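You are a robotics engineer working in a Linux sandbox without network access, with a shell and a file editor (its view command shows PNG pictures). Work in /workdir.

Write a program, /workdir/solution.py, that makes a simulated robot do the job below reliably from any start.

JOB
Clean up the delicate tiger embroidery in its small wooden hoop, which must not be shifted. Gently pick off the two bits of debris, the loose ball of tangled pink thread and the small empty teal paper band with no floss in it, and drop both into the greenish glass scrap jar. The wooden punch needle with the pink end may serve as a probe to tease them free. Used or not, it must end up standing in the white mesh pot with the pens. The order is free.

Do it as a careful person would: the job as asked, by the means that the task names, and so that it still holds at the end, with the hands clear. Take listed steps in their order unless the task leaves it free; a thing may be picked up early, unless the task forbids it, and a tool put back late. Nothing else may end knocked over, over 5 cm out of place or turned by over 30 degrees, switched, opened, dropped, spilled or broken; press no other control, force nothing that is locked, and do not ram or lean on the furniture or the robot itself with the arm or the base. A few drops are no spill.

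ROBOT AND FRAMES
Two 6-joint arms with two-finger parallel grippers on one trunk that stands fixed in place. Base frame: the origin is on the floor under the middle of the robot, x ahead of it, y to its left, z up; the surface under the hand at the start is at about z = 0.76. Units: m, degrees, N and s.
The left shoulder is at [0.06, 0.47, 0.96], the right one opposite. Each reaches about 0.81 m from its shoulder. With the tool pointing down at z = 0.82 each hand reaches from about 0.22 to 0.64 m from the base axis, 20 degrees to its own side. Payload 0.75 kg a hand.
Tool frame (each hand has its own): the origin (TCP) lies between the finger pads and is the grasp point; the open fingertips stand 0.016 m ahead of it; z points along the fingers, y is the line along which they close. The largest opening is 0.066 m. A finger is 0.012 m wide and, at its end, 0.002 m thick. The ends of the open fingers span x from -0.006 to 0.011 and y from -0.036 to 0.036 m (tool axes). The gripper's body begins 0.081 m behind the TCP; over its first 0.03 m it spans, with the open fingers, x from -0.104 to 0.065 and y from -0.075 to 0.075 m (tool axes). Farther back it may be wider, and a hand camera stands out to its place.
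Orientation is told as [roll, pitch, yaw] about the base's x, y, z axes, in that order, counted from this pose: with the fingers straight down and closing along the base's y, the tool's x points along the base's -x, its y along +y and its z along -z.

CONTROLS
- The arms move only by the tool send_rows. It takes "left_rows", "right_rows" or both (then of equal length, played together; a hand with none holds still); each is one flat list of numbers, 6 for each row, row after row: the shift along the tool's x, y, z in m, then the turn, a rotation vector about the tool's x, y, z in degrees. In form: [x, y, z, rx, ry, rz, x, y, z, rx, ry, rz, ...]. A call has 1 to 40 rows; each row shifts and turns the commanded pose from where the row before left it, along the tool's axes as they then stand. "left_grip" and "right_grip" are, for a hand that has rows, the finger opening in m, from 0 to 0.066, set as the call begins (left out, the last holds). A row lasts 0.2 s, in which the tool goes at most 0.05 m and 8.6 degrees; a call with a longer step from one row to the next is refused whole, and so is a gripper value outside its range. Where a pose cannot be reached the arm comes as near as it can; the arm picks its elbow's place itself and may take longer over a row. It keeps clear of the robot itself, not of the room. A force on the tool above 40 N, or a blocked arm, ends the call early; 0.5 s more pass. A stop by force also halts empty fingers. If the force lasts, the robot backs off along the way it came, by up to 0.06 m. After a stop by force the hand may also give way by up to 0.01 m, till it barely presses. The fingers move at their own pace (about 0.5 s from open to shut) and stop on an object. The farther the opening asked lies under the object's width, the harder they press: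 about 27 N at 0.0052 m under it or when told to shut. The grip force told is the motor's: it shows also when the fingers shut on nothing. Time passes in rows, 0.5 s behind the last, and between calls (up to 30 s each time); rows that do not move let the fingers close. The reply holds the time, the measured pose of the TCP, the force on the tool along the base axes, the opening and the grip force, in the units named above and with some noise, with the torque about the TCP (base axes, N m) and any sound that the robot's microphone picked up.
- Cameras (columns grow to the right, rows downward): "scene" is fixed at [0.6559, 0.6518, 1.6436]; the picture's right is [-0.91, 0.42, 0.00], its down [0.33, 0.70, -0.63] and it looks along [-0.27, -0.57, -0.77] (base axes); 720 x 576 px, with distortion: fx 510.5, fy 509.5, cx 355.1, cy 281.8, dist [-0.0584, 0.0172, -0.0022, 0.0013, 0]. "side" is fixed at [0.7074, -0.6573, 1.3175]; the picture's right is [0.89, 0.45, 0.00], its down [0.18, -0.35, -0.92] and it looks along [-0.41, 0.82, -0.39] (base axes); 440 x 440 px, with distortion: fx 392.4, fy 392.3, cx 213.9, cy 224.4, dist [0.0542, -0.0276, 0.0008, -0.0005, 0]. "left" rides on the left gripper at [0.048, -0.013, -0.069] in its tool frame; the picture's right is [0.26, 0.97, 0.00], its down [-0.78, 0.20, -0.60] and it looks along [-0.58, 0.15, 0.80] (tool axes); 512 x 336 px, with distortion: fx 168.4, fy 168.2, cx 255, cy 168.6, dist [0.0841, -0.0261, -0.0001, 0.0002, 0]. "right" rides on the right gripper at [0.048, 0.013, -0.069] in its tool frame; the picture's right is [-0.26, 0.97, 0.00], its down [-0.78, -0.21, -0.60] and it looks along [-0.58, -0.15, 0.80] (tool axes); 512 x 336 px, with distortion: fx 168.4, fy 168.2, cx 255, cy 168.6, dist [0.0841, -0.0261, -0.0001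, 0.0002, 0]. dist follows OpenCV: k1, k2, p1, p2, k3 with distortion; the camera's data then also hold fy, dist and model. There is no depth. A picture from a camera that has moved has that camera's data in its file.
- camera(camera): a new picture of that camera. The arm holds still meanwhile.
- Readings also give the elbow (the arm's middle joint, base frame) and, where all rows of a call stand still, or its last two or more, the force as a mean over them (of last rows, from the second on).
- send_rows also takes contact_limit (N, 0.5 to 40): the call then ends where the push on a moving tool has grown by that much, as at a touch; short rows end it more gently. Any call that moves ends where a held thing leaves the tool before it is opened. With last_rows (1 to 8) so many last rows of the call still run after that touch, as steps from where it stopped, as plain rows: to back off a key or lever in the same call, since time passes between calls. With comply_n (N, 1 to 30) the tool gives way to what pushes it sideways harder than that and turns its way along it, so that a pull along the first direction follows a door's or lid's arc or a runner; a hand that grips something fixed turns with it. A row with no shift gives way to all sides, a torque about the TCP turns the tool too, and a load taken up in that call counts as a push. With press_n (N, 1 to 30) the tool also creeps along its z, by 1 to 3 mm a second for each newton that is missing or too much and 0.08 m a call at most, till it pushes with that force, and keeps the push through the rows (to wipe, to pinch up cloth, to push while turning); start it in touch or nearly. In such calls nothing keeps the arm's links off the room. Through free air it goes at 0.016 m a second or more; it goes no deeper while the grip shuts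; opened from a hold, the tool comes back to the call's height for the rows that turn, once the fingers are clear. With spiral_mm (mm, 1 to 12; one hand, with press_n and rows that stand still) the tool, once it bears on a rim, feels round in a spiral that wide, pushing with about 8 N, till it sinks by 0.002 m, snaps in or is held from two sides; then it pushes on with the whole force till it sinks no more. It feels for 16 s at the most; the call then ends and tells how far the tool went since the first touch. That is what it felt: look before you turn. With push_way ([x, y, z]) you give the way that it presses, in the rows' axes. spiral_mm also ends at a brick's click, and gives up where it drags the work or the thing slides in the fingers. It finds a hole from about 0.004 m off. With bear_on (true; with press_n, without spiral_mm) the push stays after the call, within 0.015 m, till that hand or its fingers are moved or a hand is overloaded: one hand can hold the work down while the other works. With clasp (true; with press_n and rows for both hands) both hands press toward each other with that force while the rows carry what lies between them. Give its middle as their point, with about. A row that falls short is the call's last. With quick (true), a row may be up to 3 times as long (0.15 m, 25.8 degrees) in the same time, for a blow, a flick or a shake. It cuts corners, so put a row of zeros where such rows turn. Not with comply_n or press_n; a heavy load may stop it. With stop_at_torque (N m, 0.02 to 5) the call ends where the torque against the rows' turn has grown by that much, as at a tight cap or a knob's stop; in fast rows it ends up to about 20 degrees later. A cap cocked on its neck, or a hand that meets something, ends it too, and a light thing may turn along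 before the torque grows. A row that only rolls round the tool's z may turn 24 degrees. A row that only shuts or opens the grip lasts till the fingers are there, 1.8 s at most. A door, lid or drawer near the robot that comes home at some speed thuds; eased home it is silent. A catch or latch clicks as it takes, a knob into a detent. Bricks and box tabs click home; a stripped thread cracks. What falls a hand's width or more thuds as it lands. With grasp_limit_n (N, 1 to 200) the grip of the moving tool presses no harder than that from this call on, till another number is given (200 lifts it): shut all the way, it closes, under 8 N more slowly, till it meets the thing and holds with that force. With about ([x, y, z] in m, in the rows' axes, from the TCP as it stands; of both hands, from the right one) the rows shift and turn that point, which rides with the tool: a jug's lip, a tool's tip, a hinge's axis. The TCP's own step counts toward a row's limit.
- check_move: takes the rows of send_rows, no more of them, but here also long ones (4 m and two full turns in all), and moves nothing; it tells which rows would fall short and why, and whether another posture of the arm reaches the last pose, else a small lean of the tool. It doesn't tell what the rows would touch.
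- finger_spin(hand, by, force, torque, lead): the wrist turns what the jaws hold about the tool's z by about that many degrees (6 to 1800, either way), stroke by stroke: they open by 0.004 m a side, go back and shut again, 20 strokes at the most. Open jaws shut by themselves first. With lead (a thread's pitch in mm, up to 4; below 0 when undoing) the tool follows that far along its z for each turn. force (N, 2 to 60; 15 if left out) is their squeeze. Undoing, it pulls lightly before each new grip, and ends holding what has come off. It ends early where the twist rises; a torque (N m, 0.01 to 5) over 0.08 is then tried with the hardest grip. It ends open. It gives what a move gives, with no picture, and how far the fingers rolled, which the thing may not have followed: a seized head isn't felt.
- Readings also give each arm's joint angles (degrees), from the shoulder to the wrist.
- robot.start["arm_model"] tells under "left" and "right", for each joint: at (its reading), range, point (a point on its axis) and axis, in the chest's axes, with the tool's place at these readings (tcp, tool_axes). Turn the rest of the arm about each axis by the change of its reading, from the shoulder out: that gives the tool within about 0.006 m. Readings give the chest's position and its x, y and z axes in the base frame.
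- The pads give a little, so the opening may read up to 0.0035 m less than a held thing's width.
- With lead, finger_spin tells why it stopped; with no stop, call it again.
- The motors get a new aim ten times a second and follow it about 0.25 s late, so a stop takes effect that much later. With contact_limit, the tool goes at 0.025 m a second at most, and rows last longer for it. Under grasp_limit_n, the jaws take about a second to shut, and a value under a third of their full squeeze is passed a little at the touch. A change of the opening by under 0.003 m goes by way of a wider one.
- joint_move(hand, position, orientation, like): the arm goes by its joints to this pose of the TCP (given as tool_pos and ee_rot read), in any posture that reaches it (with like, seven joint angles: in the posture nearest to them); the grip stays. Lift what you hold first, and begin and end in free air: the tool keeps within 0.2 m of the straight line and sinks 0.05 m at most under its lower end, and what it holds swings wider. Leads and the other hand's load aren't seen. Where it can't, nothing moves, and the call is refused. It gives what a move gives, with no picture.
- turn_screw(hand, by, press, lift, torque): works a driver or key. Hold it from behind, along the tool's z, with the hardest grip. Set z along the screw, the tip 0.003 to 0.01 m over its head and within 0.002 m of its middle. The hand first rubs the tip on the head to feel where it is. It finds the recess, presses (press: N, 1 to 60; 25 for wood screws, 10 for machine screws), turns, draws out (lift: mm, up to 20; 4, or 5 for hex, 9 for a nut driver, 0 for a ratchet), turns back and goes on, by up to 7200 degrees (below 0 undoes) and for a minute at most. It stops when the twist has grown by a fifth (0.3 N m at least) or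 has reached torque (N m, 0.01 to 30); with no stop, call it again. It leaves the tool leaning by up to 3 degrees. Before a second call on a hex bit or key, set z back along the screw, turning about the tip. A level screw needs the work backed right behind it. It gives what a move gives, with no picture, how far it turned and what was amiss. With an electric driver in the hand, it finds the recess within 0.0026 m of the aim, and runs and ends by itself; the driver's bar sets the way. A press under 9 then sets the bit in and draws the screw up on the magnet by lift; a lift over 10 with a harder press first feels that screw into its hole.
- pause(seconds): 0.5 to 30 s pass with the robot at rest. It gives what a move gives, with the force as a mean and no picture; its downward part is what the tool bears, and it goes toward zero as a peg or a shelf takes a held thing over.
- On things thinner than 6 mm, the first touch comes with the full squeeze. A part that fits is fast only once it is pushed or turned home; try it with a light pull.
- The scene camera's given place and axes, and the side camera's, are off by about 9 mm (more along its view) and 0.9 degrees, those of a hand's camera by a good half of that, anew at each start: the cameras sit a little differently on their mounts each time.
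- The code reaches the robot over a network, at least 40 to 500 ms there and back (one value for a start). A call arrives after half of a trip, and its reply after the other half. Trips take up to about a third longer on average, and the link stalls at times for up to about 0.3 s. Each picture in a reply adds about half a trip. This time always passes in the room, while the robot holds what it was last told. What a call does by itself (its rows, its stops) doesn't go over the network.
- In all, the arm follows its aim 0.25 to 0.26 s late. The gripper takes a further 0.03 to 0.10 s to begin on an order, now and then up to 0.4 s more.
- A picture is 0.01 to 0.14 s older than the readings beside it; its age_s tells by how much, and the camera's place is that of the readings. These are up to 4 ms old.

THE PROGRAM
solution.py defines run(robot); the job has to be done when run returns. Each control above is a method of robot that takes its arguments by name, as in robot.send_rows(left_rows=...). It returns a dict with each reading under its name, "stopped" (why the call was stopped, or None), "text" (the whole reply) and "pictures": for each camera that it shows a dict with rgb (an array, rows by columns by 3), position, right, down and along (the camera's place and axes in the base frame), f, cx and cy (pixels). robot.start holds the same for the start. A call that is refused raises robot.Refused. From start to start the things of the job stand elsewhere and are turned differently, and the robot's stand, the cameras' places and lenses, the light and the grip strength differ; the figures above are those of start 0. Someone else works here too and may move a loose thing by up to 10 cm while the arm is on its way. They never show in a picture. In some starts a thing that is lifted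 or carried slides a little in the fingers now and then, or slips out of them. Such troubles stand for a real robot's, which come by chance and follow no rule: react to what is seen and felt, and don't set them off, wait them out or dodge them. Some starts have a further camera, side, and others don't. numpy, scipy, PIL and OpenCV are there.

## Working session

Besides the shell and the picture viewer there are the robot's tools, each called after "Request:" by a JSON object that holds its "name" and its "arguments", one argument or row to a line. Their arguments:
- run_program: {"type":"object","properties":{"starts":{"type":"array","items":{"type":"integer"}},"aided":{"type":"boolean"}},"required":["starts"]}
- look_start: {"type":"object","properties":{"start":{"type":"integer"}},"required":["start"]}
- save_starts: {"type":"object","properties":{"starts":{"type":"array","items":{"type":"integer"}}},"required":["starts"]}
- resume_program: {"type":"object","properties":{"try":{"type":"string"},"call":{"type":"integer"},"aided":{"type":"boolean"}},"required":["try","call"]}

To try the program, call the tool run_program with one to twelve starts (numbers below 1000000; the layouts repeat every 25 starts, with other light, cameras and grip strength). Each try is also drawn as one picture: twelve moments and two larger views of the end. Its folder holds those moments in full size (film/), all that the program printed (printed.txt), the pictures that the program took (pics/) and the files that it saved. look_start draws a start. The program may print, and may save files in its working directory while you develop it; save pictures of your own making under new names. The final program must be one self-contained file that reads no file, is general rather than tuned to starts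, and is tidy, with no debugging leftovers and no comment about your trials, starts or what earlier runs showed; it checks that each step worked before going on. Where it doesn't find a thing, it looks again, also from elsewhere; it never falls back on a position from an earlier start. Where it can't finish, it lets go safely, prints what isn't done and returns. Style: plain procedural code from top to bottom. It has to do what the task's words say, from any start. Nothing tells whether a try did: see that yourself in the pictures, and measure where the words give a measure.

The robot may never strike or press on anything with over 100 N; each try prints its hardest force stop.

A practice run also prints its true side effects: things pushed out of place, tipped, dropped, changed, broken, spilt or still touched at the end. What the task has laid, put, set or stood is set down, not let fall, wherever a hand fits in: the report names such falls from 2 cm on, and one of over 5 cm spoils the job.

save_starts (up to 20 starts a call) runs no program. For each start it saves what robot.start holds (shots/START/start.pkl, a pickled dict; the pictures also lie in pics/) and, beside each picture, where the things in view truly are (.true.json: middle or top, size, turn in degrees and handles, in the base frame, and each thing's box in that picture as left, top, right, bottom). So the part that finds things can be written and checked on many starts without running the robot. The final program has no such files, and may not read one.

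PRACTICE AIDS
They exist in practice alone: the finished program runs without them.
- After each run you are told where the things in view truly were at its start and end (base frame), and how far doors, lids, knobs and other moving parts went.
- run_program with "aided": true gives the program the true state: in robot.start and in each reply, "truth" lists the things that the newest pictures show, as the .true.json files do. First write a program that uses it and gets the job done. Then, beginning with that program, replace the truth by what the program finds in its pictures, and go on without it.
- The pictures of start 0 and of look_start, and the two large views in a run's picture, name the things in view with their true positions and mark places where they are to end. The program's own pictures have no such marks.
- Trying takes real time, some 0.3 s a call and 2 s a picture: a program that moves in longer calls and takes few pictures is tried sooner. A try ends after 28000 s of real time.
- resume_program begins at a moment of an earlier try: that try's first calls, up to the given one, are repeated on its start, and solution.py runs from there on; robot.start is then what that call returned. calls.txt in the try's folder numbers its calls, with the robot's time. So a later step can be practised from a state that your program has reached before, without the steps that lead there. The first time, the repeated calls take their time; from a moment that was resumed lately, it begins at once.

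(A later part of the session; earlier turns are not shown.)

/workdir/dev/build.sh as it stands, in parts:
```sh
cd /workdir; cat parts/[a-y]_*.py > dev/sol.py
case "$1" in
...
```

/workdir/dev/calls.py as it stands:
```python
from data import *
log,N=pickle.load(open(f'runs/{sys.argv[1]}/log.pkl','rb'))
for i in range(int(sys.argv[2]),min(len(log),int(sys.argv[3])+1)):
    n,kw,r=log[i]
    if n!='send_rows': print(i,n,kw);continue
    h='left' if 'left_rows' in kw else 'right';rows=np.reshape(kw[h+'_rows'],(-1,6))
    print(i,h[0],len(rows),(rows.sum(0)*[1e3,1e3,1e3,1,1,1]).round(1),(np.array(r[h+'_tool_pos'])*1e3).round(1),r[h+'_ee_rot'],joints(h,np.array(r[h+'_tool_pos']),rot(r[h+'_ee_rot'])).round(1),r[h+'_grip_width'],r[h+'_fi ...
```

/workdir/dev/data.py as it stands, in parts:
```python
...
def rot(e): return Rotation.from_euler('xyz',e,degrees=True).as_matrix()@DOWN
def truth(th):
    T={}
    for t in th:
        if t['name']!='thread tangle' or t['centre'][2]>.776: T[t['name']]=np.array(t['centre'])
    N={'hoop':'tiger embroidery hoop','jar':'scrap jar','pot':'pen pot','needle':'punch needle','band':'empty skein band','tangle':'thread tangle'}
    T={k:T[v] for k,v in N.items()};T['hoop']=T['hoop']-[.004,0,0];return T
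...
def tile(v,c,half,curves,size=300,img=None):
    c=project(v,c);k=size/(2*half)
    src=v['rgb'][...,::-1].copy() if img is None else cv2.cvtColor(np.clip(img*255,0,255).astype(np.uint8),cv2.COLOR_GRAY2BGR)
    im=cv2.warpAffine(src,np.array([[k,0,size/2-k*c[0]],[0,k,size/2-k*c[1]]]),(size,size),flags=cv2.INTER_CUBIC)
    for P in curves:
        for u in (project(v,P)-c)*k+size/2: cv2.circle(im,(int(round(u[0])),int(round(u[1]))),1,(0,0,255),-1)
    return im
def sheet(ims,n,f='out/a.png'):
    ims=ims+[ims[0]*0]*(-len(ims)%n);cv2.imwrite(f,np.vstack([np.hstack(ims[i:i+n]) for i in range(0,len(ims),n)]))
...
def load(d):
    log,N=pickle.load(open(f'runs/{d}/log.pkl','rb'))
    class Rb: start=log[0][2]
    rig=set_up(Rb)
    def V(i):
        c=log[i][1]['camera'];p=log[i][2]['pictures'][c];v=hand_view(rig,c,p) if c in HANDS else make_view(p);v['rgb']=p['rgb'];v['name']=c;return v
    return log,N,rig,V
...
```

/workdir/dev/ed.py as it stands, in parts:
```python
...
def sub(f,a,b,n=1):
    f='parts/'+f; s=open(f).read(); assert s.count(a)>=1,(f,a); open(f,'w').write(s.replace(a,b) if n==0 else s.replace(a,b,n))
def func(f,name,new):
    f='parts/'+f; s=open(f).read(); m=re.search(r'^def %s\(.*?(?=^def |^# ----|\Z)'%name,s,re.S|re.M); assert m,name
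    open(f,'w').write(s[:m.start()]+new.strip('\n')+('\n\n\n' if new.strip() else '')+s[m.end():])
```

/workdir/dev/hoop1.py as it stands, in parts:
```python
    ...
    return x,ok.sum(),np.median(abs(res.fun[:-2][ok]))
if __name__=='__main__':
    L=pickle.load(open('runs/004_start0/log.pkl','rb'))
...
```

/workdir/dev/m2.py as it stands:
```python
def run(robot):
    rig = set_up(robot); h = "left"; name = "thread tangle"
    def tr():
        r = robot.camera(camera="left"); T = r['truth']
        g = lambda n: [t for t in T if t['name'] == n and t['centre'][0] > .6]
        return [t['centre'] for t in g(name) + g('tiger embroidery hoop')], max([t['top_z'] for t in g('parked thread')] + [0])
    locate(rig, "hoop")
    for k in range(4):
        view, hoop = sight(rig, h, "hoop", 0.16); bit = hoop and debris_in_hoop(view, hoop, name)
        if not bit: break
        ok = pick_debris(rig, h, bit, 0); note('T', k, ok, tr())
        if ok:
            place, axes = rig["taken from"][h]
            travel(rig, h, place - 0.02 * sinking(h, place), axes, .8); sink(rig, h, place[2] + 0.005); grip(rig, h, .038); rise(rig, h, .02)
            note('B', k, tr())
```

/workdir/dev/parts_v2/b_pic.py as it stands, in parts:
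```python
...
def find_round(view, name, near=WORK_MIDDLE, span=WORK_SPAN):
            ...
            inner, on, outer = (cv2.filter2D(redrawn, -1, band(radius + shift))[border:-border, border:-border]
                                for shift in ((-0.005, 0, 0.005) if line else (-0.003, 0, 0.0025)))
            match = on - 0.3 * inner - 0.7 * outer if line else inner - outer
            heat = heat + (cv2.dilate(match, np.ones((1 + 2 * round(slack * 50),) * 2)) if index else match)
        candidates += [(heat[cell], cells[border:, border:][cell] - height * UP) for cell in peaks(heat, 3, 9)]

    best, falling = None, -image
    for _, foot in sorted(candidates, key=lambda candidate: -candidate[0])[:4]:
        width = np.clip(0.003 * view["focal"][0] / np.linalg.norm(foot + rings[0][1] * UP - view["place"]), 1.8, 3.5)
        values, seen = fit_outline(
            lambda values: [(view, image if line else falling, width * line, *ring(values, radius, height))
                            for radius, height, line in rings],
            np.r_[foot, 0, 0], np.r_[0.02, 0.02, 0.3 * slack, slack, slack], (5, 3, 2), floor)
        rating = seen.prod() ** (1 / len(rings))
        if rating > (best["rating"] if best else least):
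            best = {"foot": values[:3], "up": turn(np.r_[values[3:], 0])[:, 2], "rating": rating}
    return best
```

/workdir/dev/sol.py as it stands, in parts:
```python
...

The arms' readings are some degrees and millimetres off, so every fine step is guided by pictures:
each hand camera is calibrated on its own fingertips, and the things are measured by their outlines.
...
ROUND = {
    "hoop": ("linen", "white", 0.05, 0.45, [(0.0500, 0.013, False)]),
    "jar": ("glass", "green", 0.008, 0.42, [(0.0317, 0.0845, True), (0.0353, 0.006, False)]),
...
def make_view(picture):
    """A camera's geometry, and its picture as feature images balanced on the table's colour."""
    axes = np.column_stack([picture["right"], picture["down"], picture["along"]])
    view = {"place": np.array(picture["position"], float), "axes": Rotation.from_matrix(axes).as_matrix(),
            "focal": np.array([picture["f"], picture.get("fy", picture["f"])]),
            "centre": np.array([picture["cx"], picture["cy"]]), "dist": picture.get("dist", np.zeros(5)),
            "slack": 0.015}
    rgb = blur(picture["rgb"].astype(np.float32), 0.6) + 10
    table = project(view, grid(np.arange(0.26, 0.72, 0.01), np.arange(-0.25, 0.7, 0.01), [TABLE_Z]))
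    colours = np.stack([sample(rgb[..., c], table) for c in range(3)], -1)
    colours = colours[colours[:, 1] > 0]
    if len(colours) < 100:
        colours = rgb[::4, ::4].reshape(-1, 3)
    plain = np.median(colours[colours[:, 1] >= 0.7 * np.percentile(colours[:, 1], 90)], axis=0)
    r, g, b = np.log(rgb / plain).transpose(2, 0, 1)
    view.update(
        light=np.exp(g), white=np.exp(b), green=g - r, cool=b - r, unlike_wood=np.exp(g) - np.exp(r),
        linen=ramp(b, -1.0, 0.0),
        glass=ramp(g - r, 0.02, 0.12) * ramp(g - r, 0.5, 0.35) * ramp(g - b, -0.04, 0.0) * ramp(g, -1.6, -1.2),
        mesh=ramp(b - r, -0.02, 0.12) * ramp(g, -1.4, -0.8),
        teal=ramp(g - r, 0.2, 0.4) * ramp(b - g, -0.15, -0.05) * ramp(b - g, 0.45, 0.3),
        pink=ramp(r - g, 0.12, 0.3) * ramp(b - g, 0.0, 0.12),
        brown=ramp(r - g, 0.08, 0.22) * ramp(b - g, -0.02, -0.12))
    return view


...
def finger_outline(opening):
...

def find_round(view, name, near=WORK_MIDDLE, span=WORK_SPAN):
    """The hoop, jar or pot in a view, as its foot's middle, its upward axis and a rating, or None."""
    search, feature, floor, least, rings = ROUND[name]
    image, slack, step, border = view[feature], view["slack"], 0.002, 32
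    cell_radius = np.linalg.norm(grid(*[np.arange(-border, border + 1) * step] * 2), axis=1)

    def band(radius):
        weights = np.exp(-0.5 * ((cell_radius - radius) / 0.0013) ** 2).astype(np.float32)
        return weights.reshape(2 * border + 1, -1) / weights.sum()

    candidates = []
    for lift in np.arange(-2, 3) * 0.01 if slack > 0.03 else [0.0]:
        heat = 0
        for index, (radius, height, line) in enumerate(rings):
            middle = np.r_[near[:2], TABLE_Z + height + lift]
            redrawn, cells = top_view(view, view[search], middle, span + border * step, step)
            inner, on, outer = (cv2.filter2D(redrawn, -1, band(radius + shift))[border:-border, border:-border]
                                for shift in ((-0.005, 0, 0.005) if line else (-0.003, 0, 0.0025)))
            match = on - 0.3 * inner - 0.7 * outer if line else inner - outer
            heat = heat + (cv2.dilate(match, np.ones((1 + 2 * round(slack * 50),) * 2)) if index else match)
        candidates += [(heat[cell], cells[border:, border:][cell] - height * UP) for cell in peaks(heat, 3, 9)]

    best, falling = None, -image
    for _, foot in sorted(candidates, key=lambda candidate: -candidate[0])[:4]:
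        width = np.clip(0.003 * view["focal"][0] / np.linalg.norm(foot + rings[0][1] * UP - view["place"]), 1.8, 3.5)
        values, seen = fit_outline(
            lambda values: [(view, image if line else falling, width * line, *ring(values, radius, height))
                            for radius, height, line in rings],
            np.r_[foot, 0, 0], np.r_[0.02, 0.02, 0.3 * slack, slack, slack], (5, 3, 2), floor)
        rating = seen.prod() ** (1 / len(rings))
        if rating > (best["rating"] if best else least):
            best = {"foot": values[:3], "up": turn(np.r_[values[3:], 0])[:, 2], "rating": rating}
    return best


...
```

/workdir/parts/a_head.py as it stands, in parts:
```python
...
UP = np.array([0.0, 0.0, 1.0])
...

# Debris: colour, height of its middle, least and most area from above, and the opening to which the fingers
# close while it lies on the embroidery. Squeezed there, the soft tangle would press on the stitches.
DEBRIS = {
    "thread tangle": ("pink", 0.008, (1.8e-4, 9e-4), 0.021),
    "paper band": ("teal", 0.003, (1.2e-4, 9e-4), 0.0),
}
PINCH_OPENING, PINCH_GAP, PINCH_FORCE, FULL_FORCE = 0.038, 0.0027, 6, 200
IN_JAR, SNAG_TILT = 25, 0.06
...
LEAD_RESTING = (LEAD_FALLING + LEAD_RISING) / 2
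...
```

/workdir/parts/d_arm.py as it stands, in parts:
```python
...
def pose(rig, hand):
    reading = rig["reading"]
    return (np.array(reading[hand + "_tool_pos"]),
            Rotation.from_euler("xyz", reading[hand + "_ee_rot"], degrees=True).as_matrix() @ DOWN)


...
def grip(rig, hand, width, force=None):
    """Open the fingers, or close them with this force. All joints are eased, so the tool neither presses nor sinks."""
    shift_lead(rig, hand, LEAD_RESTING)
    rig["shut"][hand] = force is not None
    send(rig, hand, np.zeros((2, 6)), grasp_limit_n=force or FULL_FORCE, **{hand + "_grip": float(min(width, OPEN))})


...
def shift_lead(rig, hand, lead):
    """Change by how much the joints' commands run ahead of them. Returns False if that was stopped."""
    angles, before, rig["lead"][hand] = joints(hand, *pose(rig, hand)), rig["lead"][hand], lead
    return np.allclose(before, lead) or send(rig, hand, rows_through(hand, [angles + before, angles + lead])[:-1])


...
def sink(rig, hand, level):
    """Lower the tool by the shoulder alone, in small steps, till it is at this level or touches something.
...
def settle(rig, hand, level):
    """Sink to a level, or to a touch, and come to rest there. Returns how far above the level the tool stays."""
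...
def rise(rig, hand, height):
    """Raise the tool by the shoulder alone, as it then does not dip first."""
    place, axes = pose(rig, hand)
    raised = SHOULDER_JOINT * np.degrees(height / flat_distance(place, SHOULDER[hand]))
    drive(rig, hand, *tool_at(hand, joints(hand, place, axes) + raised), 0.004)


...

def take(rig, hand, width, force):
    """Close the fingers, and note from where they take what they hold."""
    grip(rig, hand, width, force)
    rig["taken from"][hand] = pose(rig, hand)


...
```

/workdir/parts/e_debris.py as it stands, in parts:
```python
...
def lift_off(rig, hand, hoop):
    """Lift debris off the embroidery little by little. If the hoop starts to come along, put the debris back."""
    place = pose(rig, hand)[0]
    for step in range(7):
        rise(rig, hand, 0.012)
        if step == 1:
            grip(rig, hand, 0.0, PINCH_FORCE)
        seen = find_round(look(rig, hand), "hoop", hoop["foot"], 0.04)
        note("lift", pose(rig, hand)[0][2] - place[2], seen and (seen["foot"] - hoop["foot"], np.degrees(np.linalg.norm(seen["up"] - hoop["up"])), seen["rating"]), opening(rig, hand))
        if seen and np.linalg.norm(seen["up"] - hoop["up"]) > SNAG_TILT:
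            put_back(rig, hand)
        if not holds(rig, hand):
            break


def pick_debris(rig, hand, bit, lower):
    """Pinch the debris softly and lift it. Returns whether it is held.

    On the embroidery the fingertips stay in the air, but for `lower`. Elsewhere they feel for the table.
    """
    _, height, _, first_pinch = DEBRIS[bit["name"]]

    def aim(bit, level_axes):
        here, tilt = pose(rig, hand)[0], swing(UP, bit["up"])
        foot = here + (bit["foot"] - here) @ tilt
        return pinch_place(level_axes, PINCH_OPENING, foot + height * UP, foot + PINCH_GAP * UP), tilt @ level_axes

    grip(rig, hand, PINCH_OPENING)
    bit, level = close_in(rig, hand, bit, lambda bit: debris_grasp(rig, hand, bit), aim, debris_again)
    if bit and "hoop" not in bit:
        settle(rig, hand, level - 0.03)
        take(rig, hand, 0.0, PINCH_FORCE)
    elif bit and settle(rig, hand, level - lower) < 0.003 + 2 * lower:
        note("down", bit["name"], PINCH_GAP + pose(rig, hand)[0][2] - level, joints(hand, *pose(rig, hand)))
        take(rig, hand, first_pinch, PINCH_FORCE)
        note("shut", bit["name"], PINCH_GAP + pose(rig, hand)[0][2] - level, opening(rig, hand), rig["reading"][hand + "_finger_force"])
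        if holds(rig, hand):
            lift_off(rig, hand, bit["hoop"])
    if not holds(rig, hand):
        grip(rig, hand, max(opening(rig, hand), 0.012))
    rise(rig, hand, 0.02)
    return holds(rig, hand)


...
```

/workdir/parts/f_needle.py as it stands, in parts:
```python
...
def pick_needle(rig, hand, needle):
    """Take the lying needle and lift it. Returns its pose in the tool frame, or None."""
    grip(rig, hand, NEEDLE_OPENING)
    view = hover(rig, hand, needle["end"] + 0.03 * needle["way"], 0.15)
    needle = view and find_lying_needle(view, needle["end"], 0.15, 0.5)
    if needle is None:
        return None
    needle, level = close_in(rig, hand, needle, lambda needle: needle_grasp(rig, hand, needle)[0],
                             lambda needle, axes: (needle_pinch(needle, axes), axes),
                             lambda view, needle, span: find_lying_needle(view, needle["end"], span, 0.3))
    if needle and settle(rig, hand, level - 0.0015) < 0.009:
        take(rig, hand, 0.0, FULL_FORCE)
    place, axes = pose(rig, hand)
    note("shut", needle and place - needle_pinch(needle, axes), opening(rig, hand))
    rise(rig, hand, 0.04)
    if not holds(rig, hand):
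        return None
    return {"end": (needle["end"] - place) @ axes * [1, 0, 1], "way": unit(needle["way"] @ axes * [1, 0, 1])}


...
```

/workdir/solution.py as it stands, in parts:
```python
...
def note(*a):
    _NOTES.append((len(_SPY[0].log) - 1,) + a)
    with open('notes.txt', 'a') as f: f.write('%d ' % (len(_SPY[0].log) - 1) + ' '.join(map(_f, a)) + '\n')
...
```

View /workdir/out/a.png

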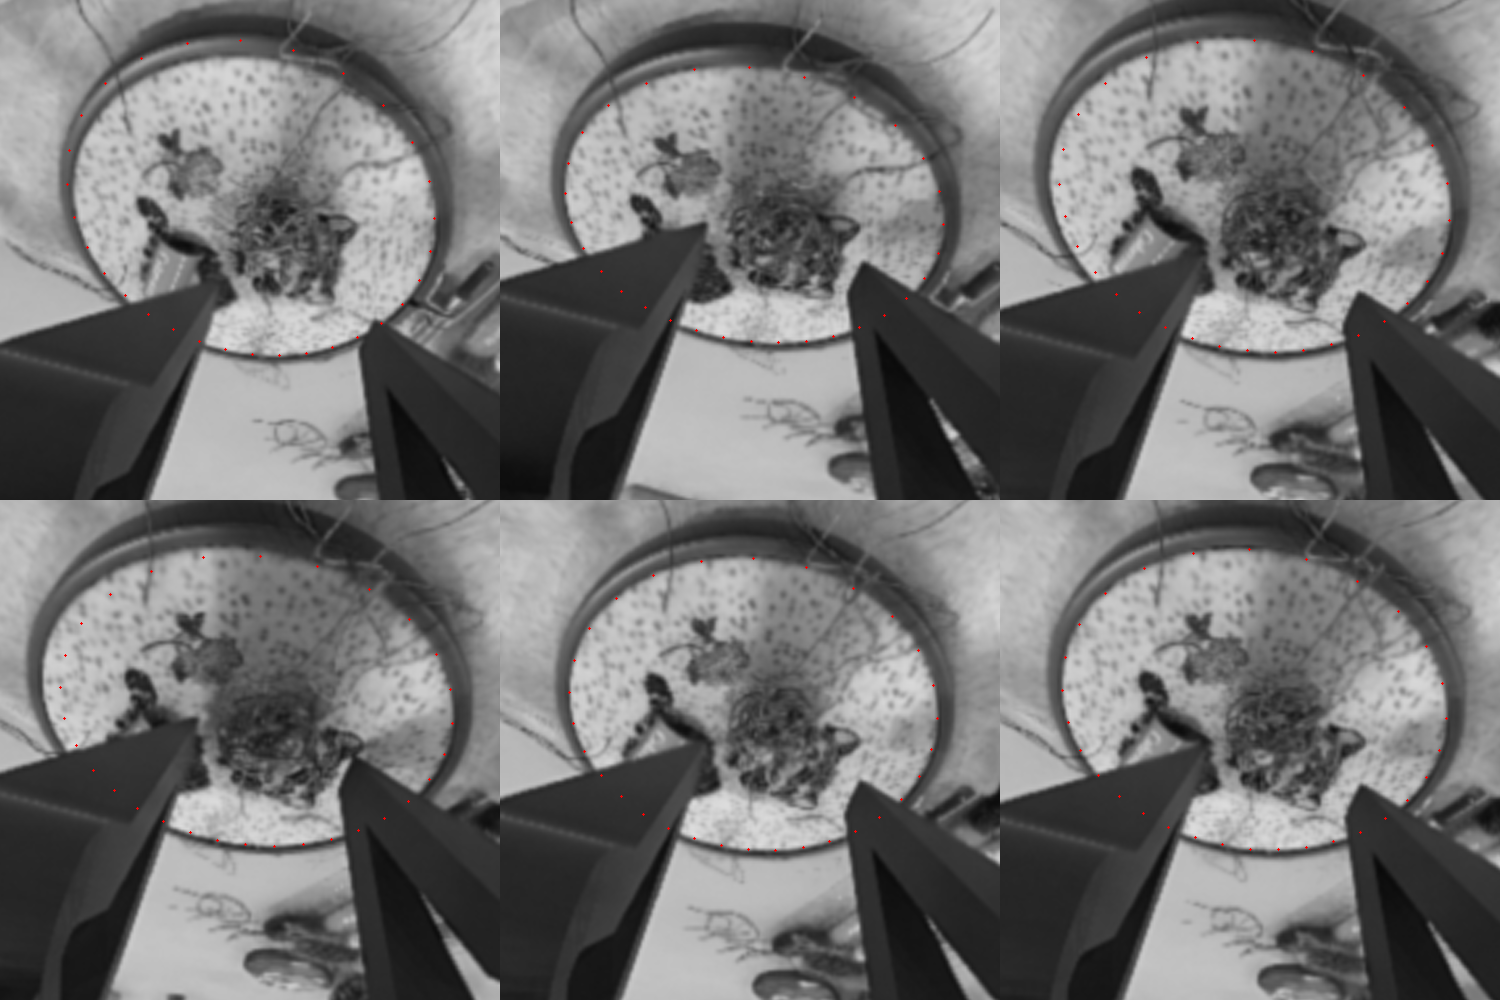

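```bash
cd /workdir && cat > dev/t22.py <<'E'
from data import *
import sol,os
from multiprocessing import Pool
src=open('dev/sol.py').read()
def variant(*subs):
    s=src
    for a,b in subs:
        assert a in s,a; s=s.replace(a,b)
    g={'note':lambda *a:None};exec(s,g);return g
VS={'old':variant(),
 'wide':variant(('(5, 3, 2), floor)','(10, 6, 4, 3, 2), floor)')),
 'wide2':variant(('(5, 3, 2), floor)','(8, 5, 5, 3, 2), floor)')),
 'fine':variant(('np.arange(-2, 3) * 0.01','np.arange(-4, 5) * 0.005'),('(5, 3, 2), floor)','(8, 5, 3, 2), floor)')),
 'cool':variant(('"linen", "white"','"linen", "cool"'),('(5, 3, 2), floor)','(10, 6, 3, 2), floor)')),
}
def job(d):
    log,N,rig,V=load(d);out=[]
    for i,(n,kw,r) in enumerate(log):
        if n=='camera' and kw['camera']=='left':
            p=np.array(r['pictures']['left']['position']);T=[t for t in r.get('truth',[]) if t['name']=='tiger embroidery hoop']
            if not T: continue
            c=np.array(T[0]['centre']);c[2]=.76;c[0]-=.004
            if np.linalg.norm(p-c)>.16 or c[0]<.6 or c[0]>.7: continue
            v=V(i);row=[]
            for g in VS.values():
                h=g['find_round'](v,'hoop',c,.049);row.append(np.r_[h['foot'],h['up'][:2],h['rating']] if h else np.zeros(6))
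            out.append((d,i,np.linalg.norm(p-c),np.array(row)))
    return out
if __name__=='__main__':
    ds=[f[5:-8] for f in sorted(glob.glob('runs/03[79]*/log.pkl'))]
    R=sum(Pool(6).map(job,ds),[]);pickle.dump(R,open('out/t22.pkl','wb'))
    A=np.array([r[3] for r in R]);best=A[np.arange(len(A)),A[:,:4,5].argmax(1)]
    print(len(A))
    for k,n in enumerate(VS):
        e=np.linalg.norm(A[:,k,:3]-best[:,:3],axis=1)
        print(n,'rating pct',np.percentile(A[:,k,5],[0,2,10,50]),'n>1mm',(e>.001).sum(),'n>2mm',(e>.002).sum(),'bias',np.median(A[:,k,:3]-best[:,:3],axis=0))
E
nproc; export OMP_NUM_THREADS=1 OPENBLAS_NUM_THREADS=1; time python3 dev/t22.py
```

```text
2
239
old rating pct [0.     0.4889 0.6333 0.7444] n>1mm 21 n>2mm 19 bias [0. 0. 0.]
wide rating pct [0.5667 0.6333 0.6778 0.7667] n>1mm 0 n>2mm 0 bias [0. 0. 0.]
wide2 rating pct [0.5667 0.6333 0.6778 0.7667] n>1mm 0 n>2mm 0 bias [-0.  0.  0.]
fine rating pct [0.5667 0.6418 0.6778 0.7667] n>1mm 0 n>2mm 0 bias [-0.  0.  0.]
cool rating pct [0.6556 0.6778 0.7    0.7889] n>1mm 180 n>2mm 0 bias [-0.0003  0.0006  0.0009]
real	2m42.940s
user	5m19.491s
sys	0m3.330s
```

```bash
cd /workdir && cut -c1-200 runs/039_start10/notes.txt | head -70; cat dev/tr.py
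```

```text
12 off 0.065 0.0621 [-0.0059 0.0013 0] [0.6 -19.8 -67.3] [-3.964 23.97 31.61 -18.11 73.44 67.07]
14 off 0.024 0.02377 [0.0006 0.0002 0] [0.2 -19.8 -67.2] [-3.92 21.74 34.57 -18.83 68.87 68.8]
22 off 0.024 0.009289 [0.001 0.0001 0] [-1 -19.3 -66.9] [-3.91 20.57 35.01 -18.95 68.56 69.06]
26 eased True 0.0008888
26 down thread tangle 0.003589 [-3.955 19.68 34.8 -18.97 69.11 68.93]
27 shut thread tangle 0.003989 0.0225 2.2
30 lift 0.001 ([-0.0001 0.0003 0.0001] 0.1599 0.6667) 0.0208
34 lift 0.0136 ([0.001 -0.0006 0.0001] 0.219 0.6778) 0
37 T 0 False (([0.657 0.362 0.782] [0.664 0.351 0.767]) 0.782)
47 off 0.065 0.06354 [-0.0058 0.0033 0] [4 -19.5 -72.3] [-4.862 24.23 31.61 -17.18 71.86 70.59]
49 off 0.024 0.02371 [0.0015 0.0003 0] [0.5 -22.9 -65.4] [-3.889 22.56 36.91 -21.8 65.45 68.78]
57 off 0.024 0.00707 [0.0011 -0.0003 0] [-1.1 -22.2 -64.7] [-3.885 21.19 37.26 -21.91 65.35 68.76]
64 eased True -0.00203
64 down thread tangle 0.0006696 [-3.871 20.34 37.29 -21.9 65.23 68.77]
65 shut thread tangle 0.0004696 0.0216 1.7
68 lift 0.0002 ([0.0041 0.0021 -0] 0.171 0.6444) 0.021
72 lift 0.009 ([0.004 0.0017 -0.0002] 0.00473 0.7111) 0.0174
74 lift 0.0202 ([0.0045 0.0011 -0] 0.1417 0.7667) 0.0163
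76 lift 0.0336 ([0.0047 0.0007 0.0001] 0.1206 0.7778) 0.0163
78 lift 0.0444 ([0.0048 0.0006 0] 0.09186 0.7556) 0.0163
80 lift 0.0579 ([0.005 -0.0002 -0] 0.2521 0.7778) 0.0163
82 lift 0.0703 ([0.0053 -0.0002 0] 0.3041 0.7111) 0.0163
84 T 1 True (([0.676 0.36 0.873] [0.668 0.353 0.767]) 0.782)
99 B 1 (([0.658 0.361 0.782] [0.668 0.353 0.767]) 0.782)
109 off 0.065 0.06198 [-0.002 0.0022 0] [0.8 -20 -58.3] [-5.281 24.06 31.74 -16.36 70.09 56.83]
111 off 0.024 0.01774 [-0.0012 -0.0005 0] [-0.6 -16.4 -46.1] [-6.892 23.63 38.89 -12.11 62.8 43.72]
120 off 0.024 0.009417 [-0.002 -0.0003 0] [-1.3 -16 -46] [-6.878 22.8 38.79 -12.43 62.84 43.91]
124 eased True 0.001017
124 down thread tangle 0.003717 [-6.89 22 38.72 -12.27 63.17 43.85]
125 shut thread tangle 0.003417 0.0241 0
127 lift 0.0065 ([0.0012 0.0002 0.0002] 0.02487 0.7111) 0.0241
131 lift 0.0185 ([0.0034 0.0029 -0.0002] 0.02538 0.7556) 0.0042
133 lift 0.0271 ([0.0032 0.0028 -0] 0.2842 0.7778) 0.0001
137 T 2 False (([0.665 0.358 0.784] [0.672 0.356 0.767]) 0.782)
147 off 0.065 0.06374 [-0.0037 0.0059 0] [10.6 -13.4 -83.9] [-7.054 24.64 31.61 -11.05 69.81 78.22]
151 off 0.024 0.02621 [-0.0047 -0.0064 0] [-2 -15.3 6.3] [-11.8 25.04 40.06 3.233 59.84 -19.09]
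153 off 0.024 0.02391 [0.0013 0.0007 0] [-2 -16.2 6.8] [-11.14 24.78 40.16 3.538 58.62 -19.08]
161 off 0.024 0.0092 [0.0005 0.0004 0] [-1.7 -15 6.9] [-11.14 23.49 40.31 3.494 58.42 -19.26]
166 eased True -0.0016
166 down thread tangle 0.0011 [-11.13 22.48 40.34 3.644 58.17 -19.21]
167 shut thread tangle 0.0008001 0.0201 2.3
169 lift 0.0047 ([-0.0005 0.0001 0.0002] 0.04747 0.7333) 0.0208
173 lift 0.0203 ([-0 -0.0006 0] 0.09385 0.7) 0.0175
175 lift 0.0334 ([-0.0001 -0.001 0] 0.205 0.7) 0.0147
177 lift 0.0441 ([0.0002 -0.001 -0.0001] 0.2616 0.7222) 0.0147
179 lift 0.054 ([0.0005 -0.0009 0.0003] 0.1175 0.7222) 0.0147
181 lift 0.0683 ([0.0006 -0.0014 0.0001] 0.2696 0.6889) 0.0147
183 lift 0.0783 ([0.0007 -0.0014 0.0002] 0.5537 0.6667) 0.0147
185 T 3 True (([0.684 0.356 0.881] [0.671 0.356 0.767]) 0.789)
200 B 3 (([0.666 0.362 0.784] [0.671 0.356 0.767]) 0.789)
from data import *
log,N=pickle.load(open(f'runs/{sys.argv[1]}/log.pkl','rb'))
names=sys.argv[4].split(',') if len(sys.argv)>4 else ['pen pot','punch needle','pen']
last={}
for i in range(int(sys.argv[2]),min(len(log),int(sys.argv[3])+1)):
    n,kw,r=log[i];out=[]
    for t in r.get('truth',[]) if n in('camera','start') else []:
        if t['name'] in names:
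            k=t['name']+(str(t['yaw']>0) if t['name']=='pen' else '')+(str(round(t['size'][0],3)) if 0 else '');val=([round(c*1e3) for c in t['centre']],t.get('yaw'),t.get('tilt'))
            if last.get(k)!=val: out.append((t['name'],*val));last[k]=val
    if out: print(i,*out)
```

```bash
cd /workdir && python3 - <<'E'
import pickle,numpy as np
np.set_printoptions(suppress=True,precision=2,linewidth=200)
R=pickle.load(open('out/t22.pkl','rb'))
for d in sorted(set(r[0] for r in R)):
    A=np.array([r[3] for r in R if r[0]==d and r[2]<.12])
    if len(A): print(d,len(A),'cool-white',np.median(A[:,4,:3]-A[:,2,:3],axis=0)*1e3,'bad old',[r[1] for r in R if r[0]==d and np.linalg.norm(r[3][0,:3]-r[3][2,:3])>.002])
E
```

```text
039_start10 6 cool-white [-0.27  0.24  0.7 ] bad old []
039_start17 1 cool-white [-0.38  0.76  0.76] bad old [14, 22, 79, 87, 130, 164, 202, 226]
039_start21 3 cool-white [-0.45  0.46  0.81] bad old [14, 26, 38, 126, 130, 144, 146]
039_start22 3 cool-white [-0.32  0.42  0.65] bad old []
```

```bash
cd /workdir && python3 dev/calls.py 039_start10 21 35 | cut -c1-250; python3 dev/calls.py 039_start10 56 72 | cut -c1-250; cat > dev/t23.py <<'E'
from data import *
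log,N,rig,V=load(sys.argv[1])
ims=[]
for i in map(int,sys.argv[2:]):
    v=V(i);j=max(k for k in range(i) if log[k][0]!='camera');r=log[j][2];p=np.array(r['left_tool_pos']);R=rot(r['left_ee_rot'])
    pts=finger_outline(r['left_grip_width'])[0][::3]@R.T+p
    ims.append(tile(v,p+R@[.003,0,.014],70,[pts],500))
    print(i,[(t['name'][:6],t['centre']) for t in log[i][2]['truth'] if t['name'] in('thread tangle','tiger embroidery hoop') and t['centre'][0]>.6])
sheet(ims,3)
E
python3 dev/t23.py 039_start10 22 30 34 57 68 72
```

```text
21 l 2 [ 0.5 -0.3  1.1  0.1  0.  -0. ] [658.3 368.5 804. ] [-1.0, -19.3, -66.9] [ -3.9  20.6  35.  -19.   68.6  69.1] 0.0382 0.1 [-14.6, 0.8, 3.1] 
22 camera {'camera': 'left'}
23 l 2 [ 1.3 -0.7  2.7  0.2  0.1 -0.1] [657.6 368.5 801.9] [-1.2, -19.2, -66.8] [ -3.9  20.4  35.1 -19.   68.5  69. ] 0.0382 0.0 [-14.1, 1.3, 3.8] 
24 l 2 [ 1.3 -0.6  2.7  0.2  0.1 -0.1] [656.9 368.3 799.1] [-1.5, -19.1, -66.7] [ -3.9  20.1  35.  -19.   68.6  69. ] 0.0382 0.1 [-12.3, 0.3, 3.5] 
25 l 2 [ 1.  -0.5  2.   0.2  0.1 -0.1] [654.5 368.2 795. ] [-2.2, -18.8, -66.6] [ -3.9  19.7  35.  -19.   69.   69. ] 0.0382 0.0 [-26.8, 1.2, 3.3] 
26 l 2 [-4.1  1.9 -8.7 -0.8 -0.4  0.3] [654.8 368.  795.6] [-2.2, -18.8, -66.6] [ -4.   19.7  34.8 -19.   69.1  68.9] 0.0382 0.1 [-18.9, 0.8, -0.3] 
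27 l 2 [0. 0. 0. 0. 0. 0.] [655.  368.1 796. ] [-2.2, -18.9, -66.7] [ -3.9  19.7  34.7 -19.1  69.2  69.1] 0.0225 2.2 [-17.8, 1.1, 0.1] 
28 l 7 [ -9.4   4.3 -19.6  -1.7  -0.9   0.6] [655.1 368.3 796.7] [-2.1, -18.9, -66.8] [ -3.9  19.8  34.8 -19.   69.2  69.2] 0.0227 3.6 [-15.2, 1.6, -0.4] stopped in row 3 (left hand): the held thing left the tool; the commanded pose is now the measur
29 pause {'seconds': 1.0}
30 camera {'camera': 'left'}
31 l 7 [-11.2   5.1 -23.5  -2.1  -1.1   0.7] [657.5 368.4 806.9] [-1.2, -19.2, -67.2] [ -3.9  20.7  34.7 -18.9  69.3  69.2] 0.0211 0.0 [29.4, -1.8, -5.4] 
32 l 2 [ 3.5 -1.3  7.8  0.6  0.3 -0.2] [658.3 368.2 809. ] [-1.0, -19.3, -67.3] [ -3.9  20.8  34.5 -18.9  69.4  69.2] 0.0211 0.1 [0.3, 0.9, -2.3] 
33 l 2 [0. 0. 0. 0. 0. 0.] [659.3 369.1 809.6] [-0.8, -19.3, -67.1] [ -3.9  20.8  34.4 -18.8  69.2  69. ] 0.0 0.3 [7.7, -0.3, -1.1] 
34 camera {'camera': 'left'}
35 l 2 [0. 0. 0. 0. 0. 0.] [659.2 368.7 810.4] [-0.9, -19.5, -67.1] [ -3.8  20.9  34.5 -19.   69.3  69.1] 0.0117 0.0 [-13.0, 0.4, -2.6] 
56 l 2 [ 0.4 -0.2  0.7  0.1  0.  -0. ] [661.  361.2 802.4] [-1.1, -22.2, -64.7] [ -3.9  21.2  37.3 -21.9  65.3  68.8] 0.0381 0.0 [-25.7, 1.3, 2.5] 
57 camera {'camera': 'left'}
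58 l 2 [ 1.5 -0.6  2.6  0.2  0.1 -0.1] [660.5 361.1 799.5] [-1.4, -22.1, -64.6] [ -3.9  20.8  37.1 -21.9  65.5  68.7] 0.0381 0.0 [-18.7, 0.9, 2.8] 
59 l 2 [ 1.  -0.4  1.8  0.2  0.1 -0.1] [660.5 361.1 799.3] [-1.4, -22.1, -64.6] [ -3.9  20.8  37.1 -22.   65.4  68.8] 0.0381 0.0 [-1.6, -0.3, 3.4] 
60 l 2 [ 1.  -0.4  1.7  0.2  0.1 -0.1] [660.2 361.2 797.7] [-1.5, -22.0, -64.6] [ -3.9  20.6  37.  -21.9  65.5  68.8] 0.0381 0.1 [-13.8, 0.1, 4.0] 
61 l 2 [ 0.6 -0.2  1.   0.1  0.1 -0. ] [660.1 361.2 797.4] [-1.5, -22.0, -64.6] [ -3.9  20.6  37.1 -21.9  65.4  68.8] 0.0381 0.1 [-1.9, -0.6, 4.7] 
62 l 2 [ 0.5 -0.2  0.9  0.1  0.  -0. ] [660.1 361.2 796.7] [-1.5, -22.0, -64.5] [ -3.9  20.6  37.2 -21.9  65.3  68.7] 0.0381 0.1 [1.3, 0.5, 4.0] 
63 l 2 [ 0.4 -0.2  0.7  0.1  0.  -0. ] [659.4 361.3 794.5] [-1.7, -21.9, -64.5] [ -3.9  20.4  37.2 -21.9  65.3  68.8] 0.0381 0.1 [-10.9, 0.6, 3.6] 
64 l 2 [-4.7  2.  -8.4 -0.7 -0.4  0.3] [658.9 361.6 793.3] [-1.8, -21.8, -64.4] [ -3.9  20.3  37.3 -21.9  65.2  68.8] 0.0381 0.1 [16.5, 0.6, -0.4] 
65 l 2 [0. 0. 0. 0. 0. 0.] [658.7 361.6 793.1] [-1.8, -21.8, -64.4] [ -3.9  20.4  37.4 -21.9  65.2  68.8] 0.0216 1.7 [13.7, -0.7, 0.1] 
66 l 7 [-10.6   4.5 -19.   -1.6  -1.    0.7] [658.6 361.6 793.1] [-1.8, -21.8, -64.4] [ -3.9  20.4  37.5 -21.9  65.1  68.8] 0.021 0.9 [-7.5, 0.9, 0.6] stopped in row 2 (left hand): the held thing left the tool; the commanded pose is now the measured 
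67 pause {'seconds': 1.0}
68 camera {'camera': 'left'}
69 l 7 [-12.7   5.3 -22.8  -2.   -1.2   0.8] [661.4 361.6 802.1] [-0.9, -22.1, -64.9] [ -3.9  21.1  37.2 -21.8  65.3  68.9] 0.021 1.3 [19.2, -1.6, -5.8] 
70 l 2 [ 4.  -1.4  7.6  0.6  0.3 -0.2] [661.4 361.6 802. ] [-0.8, -22.1, -64.9] [ -3.9  21.2  37.4 -21.7  65.1  68.9] 0.021 0.9 [0.7, -0.3, -3.2] 
71 l 2 [0. 0. 0. 0. 0. 0.] [661.6 361.6 802.1] [-0.8, -22.2, -64.9] [ -3.9  21.2  37.3 -21.8  65.1  68.9] 0.0174 5.8 [18.8, -0.8, 0.4] 
72 camera {'camera': 'left'}
22 [('thread', [0.654, 0.37, 0.781]), ('tiger ', [0.664, 0.352, 0.767])]
30 [('thread', [0.652, 0.37, 0.781]), ('tiger ', [0.664, 0.352, 0.767])]
34 [('thread', [0.658, 0.362, 0.781]), ('tiger ', [0.665, 0.351, 0.767])]
57 [('thread', [0.657, 0.362, 0.782]), ('tiger ', [0.664, 0.351, 0.767])]
68 [('thread', [0.656, 0.362, 0.782]), ('tiger ', [0.669, 0.353, 0.767])]
72 [('thread', [0.659, 0.362, 0.79]), ('tiger ', [0.668, 0.353, 0.767])]
```

View /workdir/out/a.png

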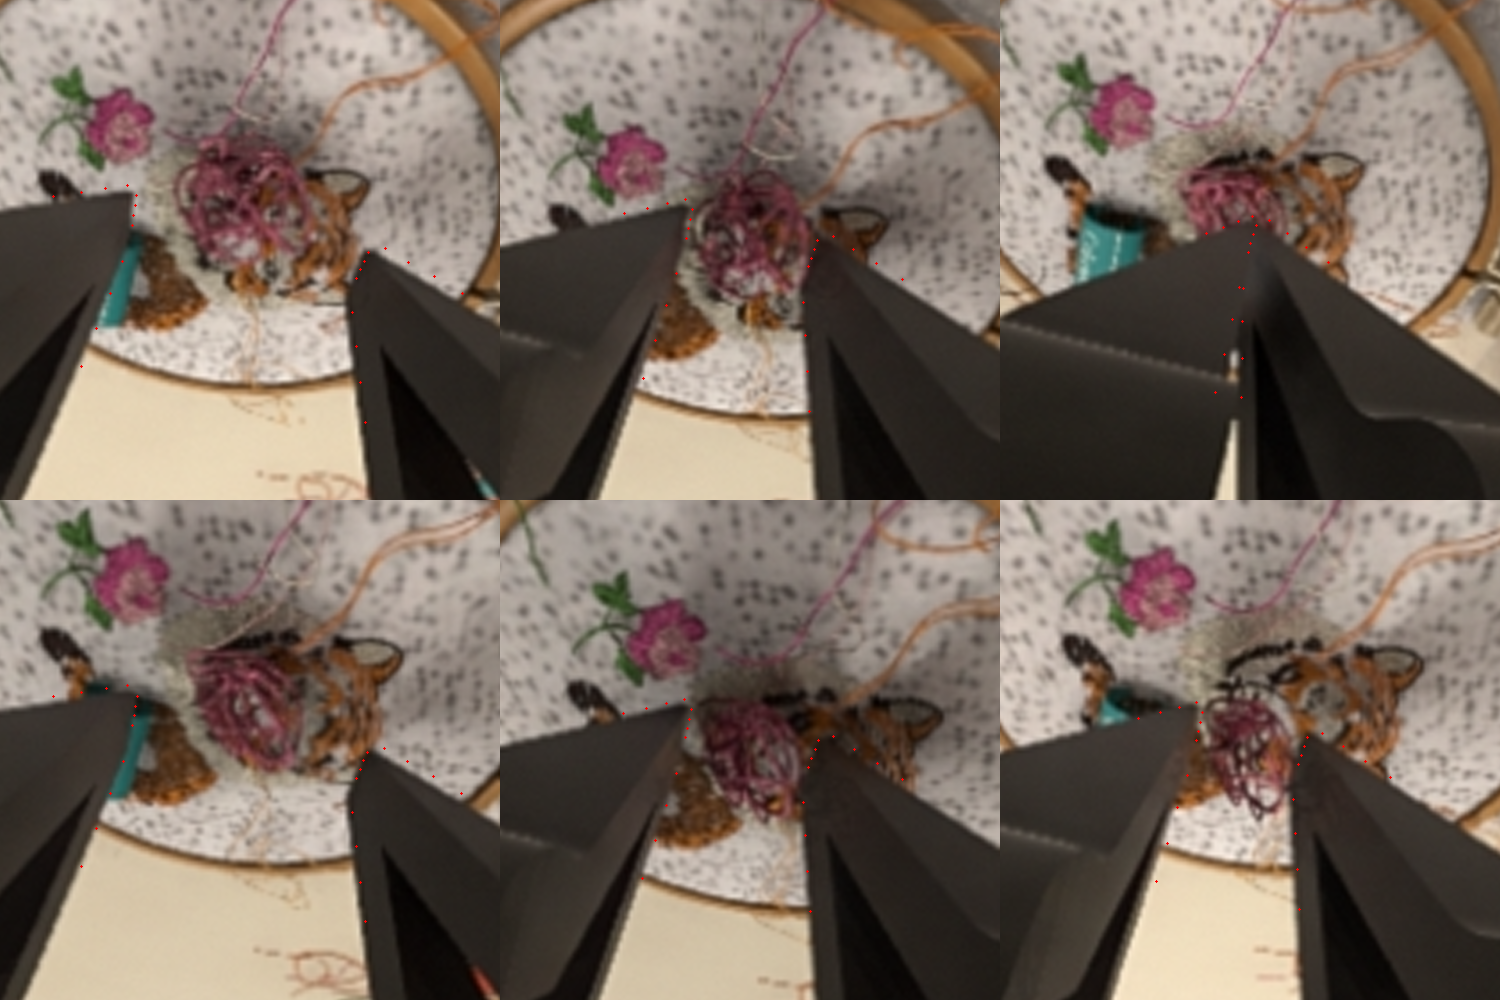

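```bash
cd /workdir && cp -r parts dev/parts_v3 && python3 - <<'E'
import sys; sys.path.insert(0,'dev')
from ed import *
sub('parts/b_pic.py','''        width = np.clip(0.003 * view["focal"][0] / np.linalg.norm(foot + rings[0][1] * UP - view["place"]), 1.8, 3.5)
''','''        scale = view["focal"][0] / np.linalg.norm(foot + rings[0][1] * UP - view["place"])
        width, reaches = np.clip(0.003 * scale, 1.8, 3.5), (8, 5, 5, 3, 2) if scale > 1000 else (5, 3, 2)
''')
sub('parts/b_pic.py','slack, slack], (5, 3, 2), floor)','slack, slack], reaches, floor)')
func('parts/d_arm.py','settle','''def settle(rig, hand, level, under=1.0):
    """Come to rest at a level, or on what is touched before. Returns how far above the level the tool stays.

    If the arm slips too far `under` the level, it rises and tries again.
    """
    for tries_left in range(10, -1, -1):
        free = sink(rig, hand, level)
        shift_lead(rig, hand, LEAD_RESTING)
        height = pose(rig, hand)[0][2] - level
        note("eased", free, height)
        if height < -under and tries_left:
            rise(rig, hand, 0.004 - height)
        elif height < 0.0011 or not free:
            break
    return height
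''')
sub('parts/a_head.py','''# Debris: colour, height of its middle, least and most area from above, and the opening to which the fingers
# close while it lies on the embroidery. Squeezed there, the soft tangle would press on the stitches.
DEBRIS = {
    "thread tangle": ("pink", 0.008, (1.8e-4, 9e-4), 0.021),
    "paper band": ("teal", 0.003, (1.2e-4, 9e-4), 0.0),
}
PINCH_OPENING, PINCH_GAP, PINCH_FORCE, FULL_FORCE = 0.038, 0.0027, 6, 200''','''# Debris: colour, height of its middle, least and most area from above, and the force of the pinch.
DEBRIS = {
    "thread tangle": ("pink", 0.008, (1.8e-4, 9e-4), 3),
    "paper band": ("teal", 0.003, (1.2e-4, 9e-4), 6),
}
PINCH_OPENING, PINCH_GAP, FULL_FORCE = 0.038, 0.0025, 200''')
sub('parts/e_debris.py','''    for step in range(7):
        rise(rig, hand, 0.012)
        if step == 1:
            grip(rig, hand, 0.0, PINCH_FORCE)
''','''    for _ in range(7):
        rise(rig, hand, 0.012)
''')
sub('parts/e_debris.py','_, height, _, first_pinch =','_, height, _, force =')
sub('parts/e_debris.py','take(rig, hand, 0.0, PINCH_FORCE)','take(rig, hand, force)')
sub('parts/e_debris.py','take(rig, hand, first_pinch, PINCH_FORCE)','take(rig, hand, force)')
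sub('parts/e_debris.py','settle(rig, hand, level - lower) < 0.003 + 2 * lower','-0.0015 < settle(rig, hand, level - lower, 0.0011) < 0.002 + 2 * lower')
sub('parts/f_needle.py','take(rig, hand, 0.0, FULL_FORCE)','take(rig, hand, FULL_FORCE)')
sub('parts/d_arm.py','def take(rig, hand, width, force):','def take(rig, hand, force):')
sub('parts/d_arm.py','''    grip(rig, hand, width, force)
    rig["taken''','''    grip(rig, hand, 0.0, force)
    rig["taken''')
sub('dev/m2.py','''        ok = pick_debris(''','''        DEBRIS[name] = DEBRIS[name][:3] + ([3, 2, 3, 2][k],)
        ok = pick_debris(''')
E
sh dev/build.sh dev dev/m2.py; python3 -c "import ast;ast.parse(open('solution.py').read())"
```

```text
Traceback (most recent call last):
  File "<stdin>", line 3, in <module>
  File "/workdir/dev/ed.py", line 3, in sub
    f='parts/'+f; s=open(f).read(); assert s.count(a)>=1,(f,a); open(f,'w').write(s.replace(a,b) if n==0 else s.replace(a,b,n))
                    ~~~~^^^
FileNotFoundError: [Errno 2] No such file or directory: 'parts/parts/b_pic.py'
```

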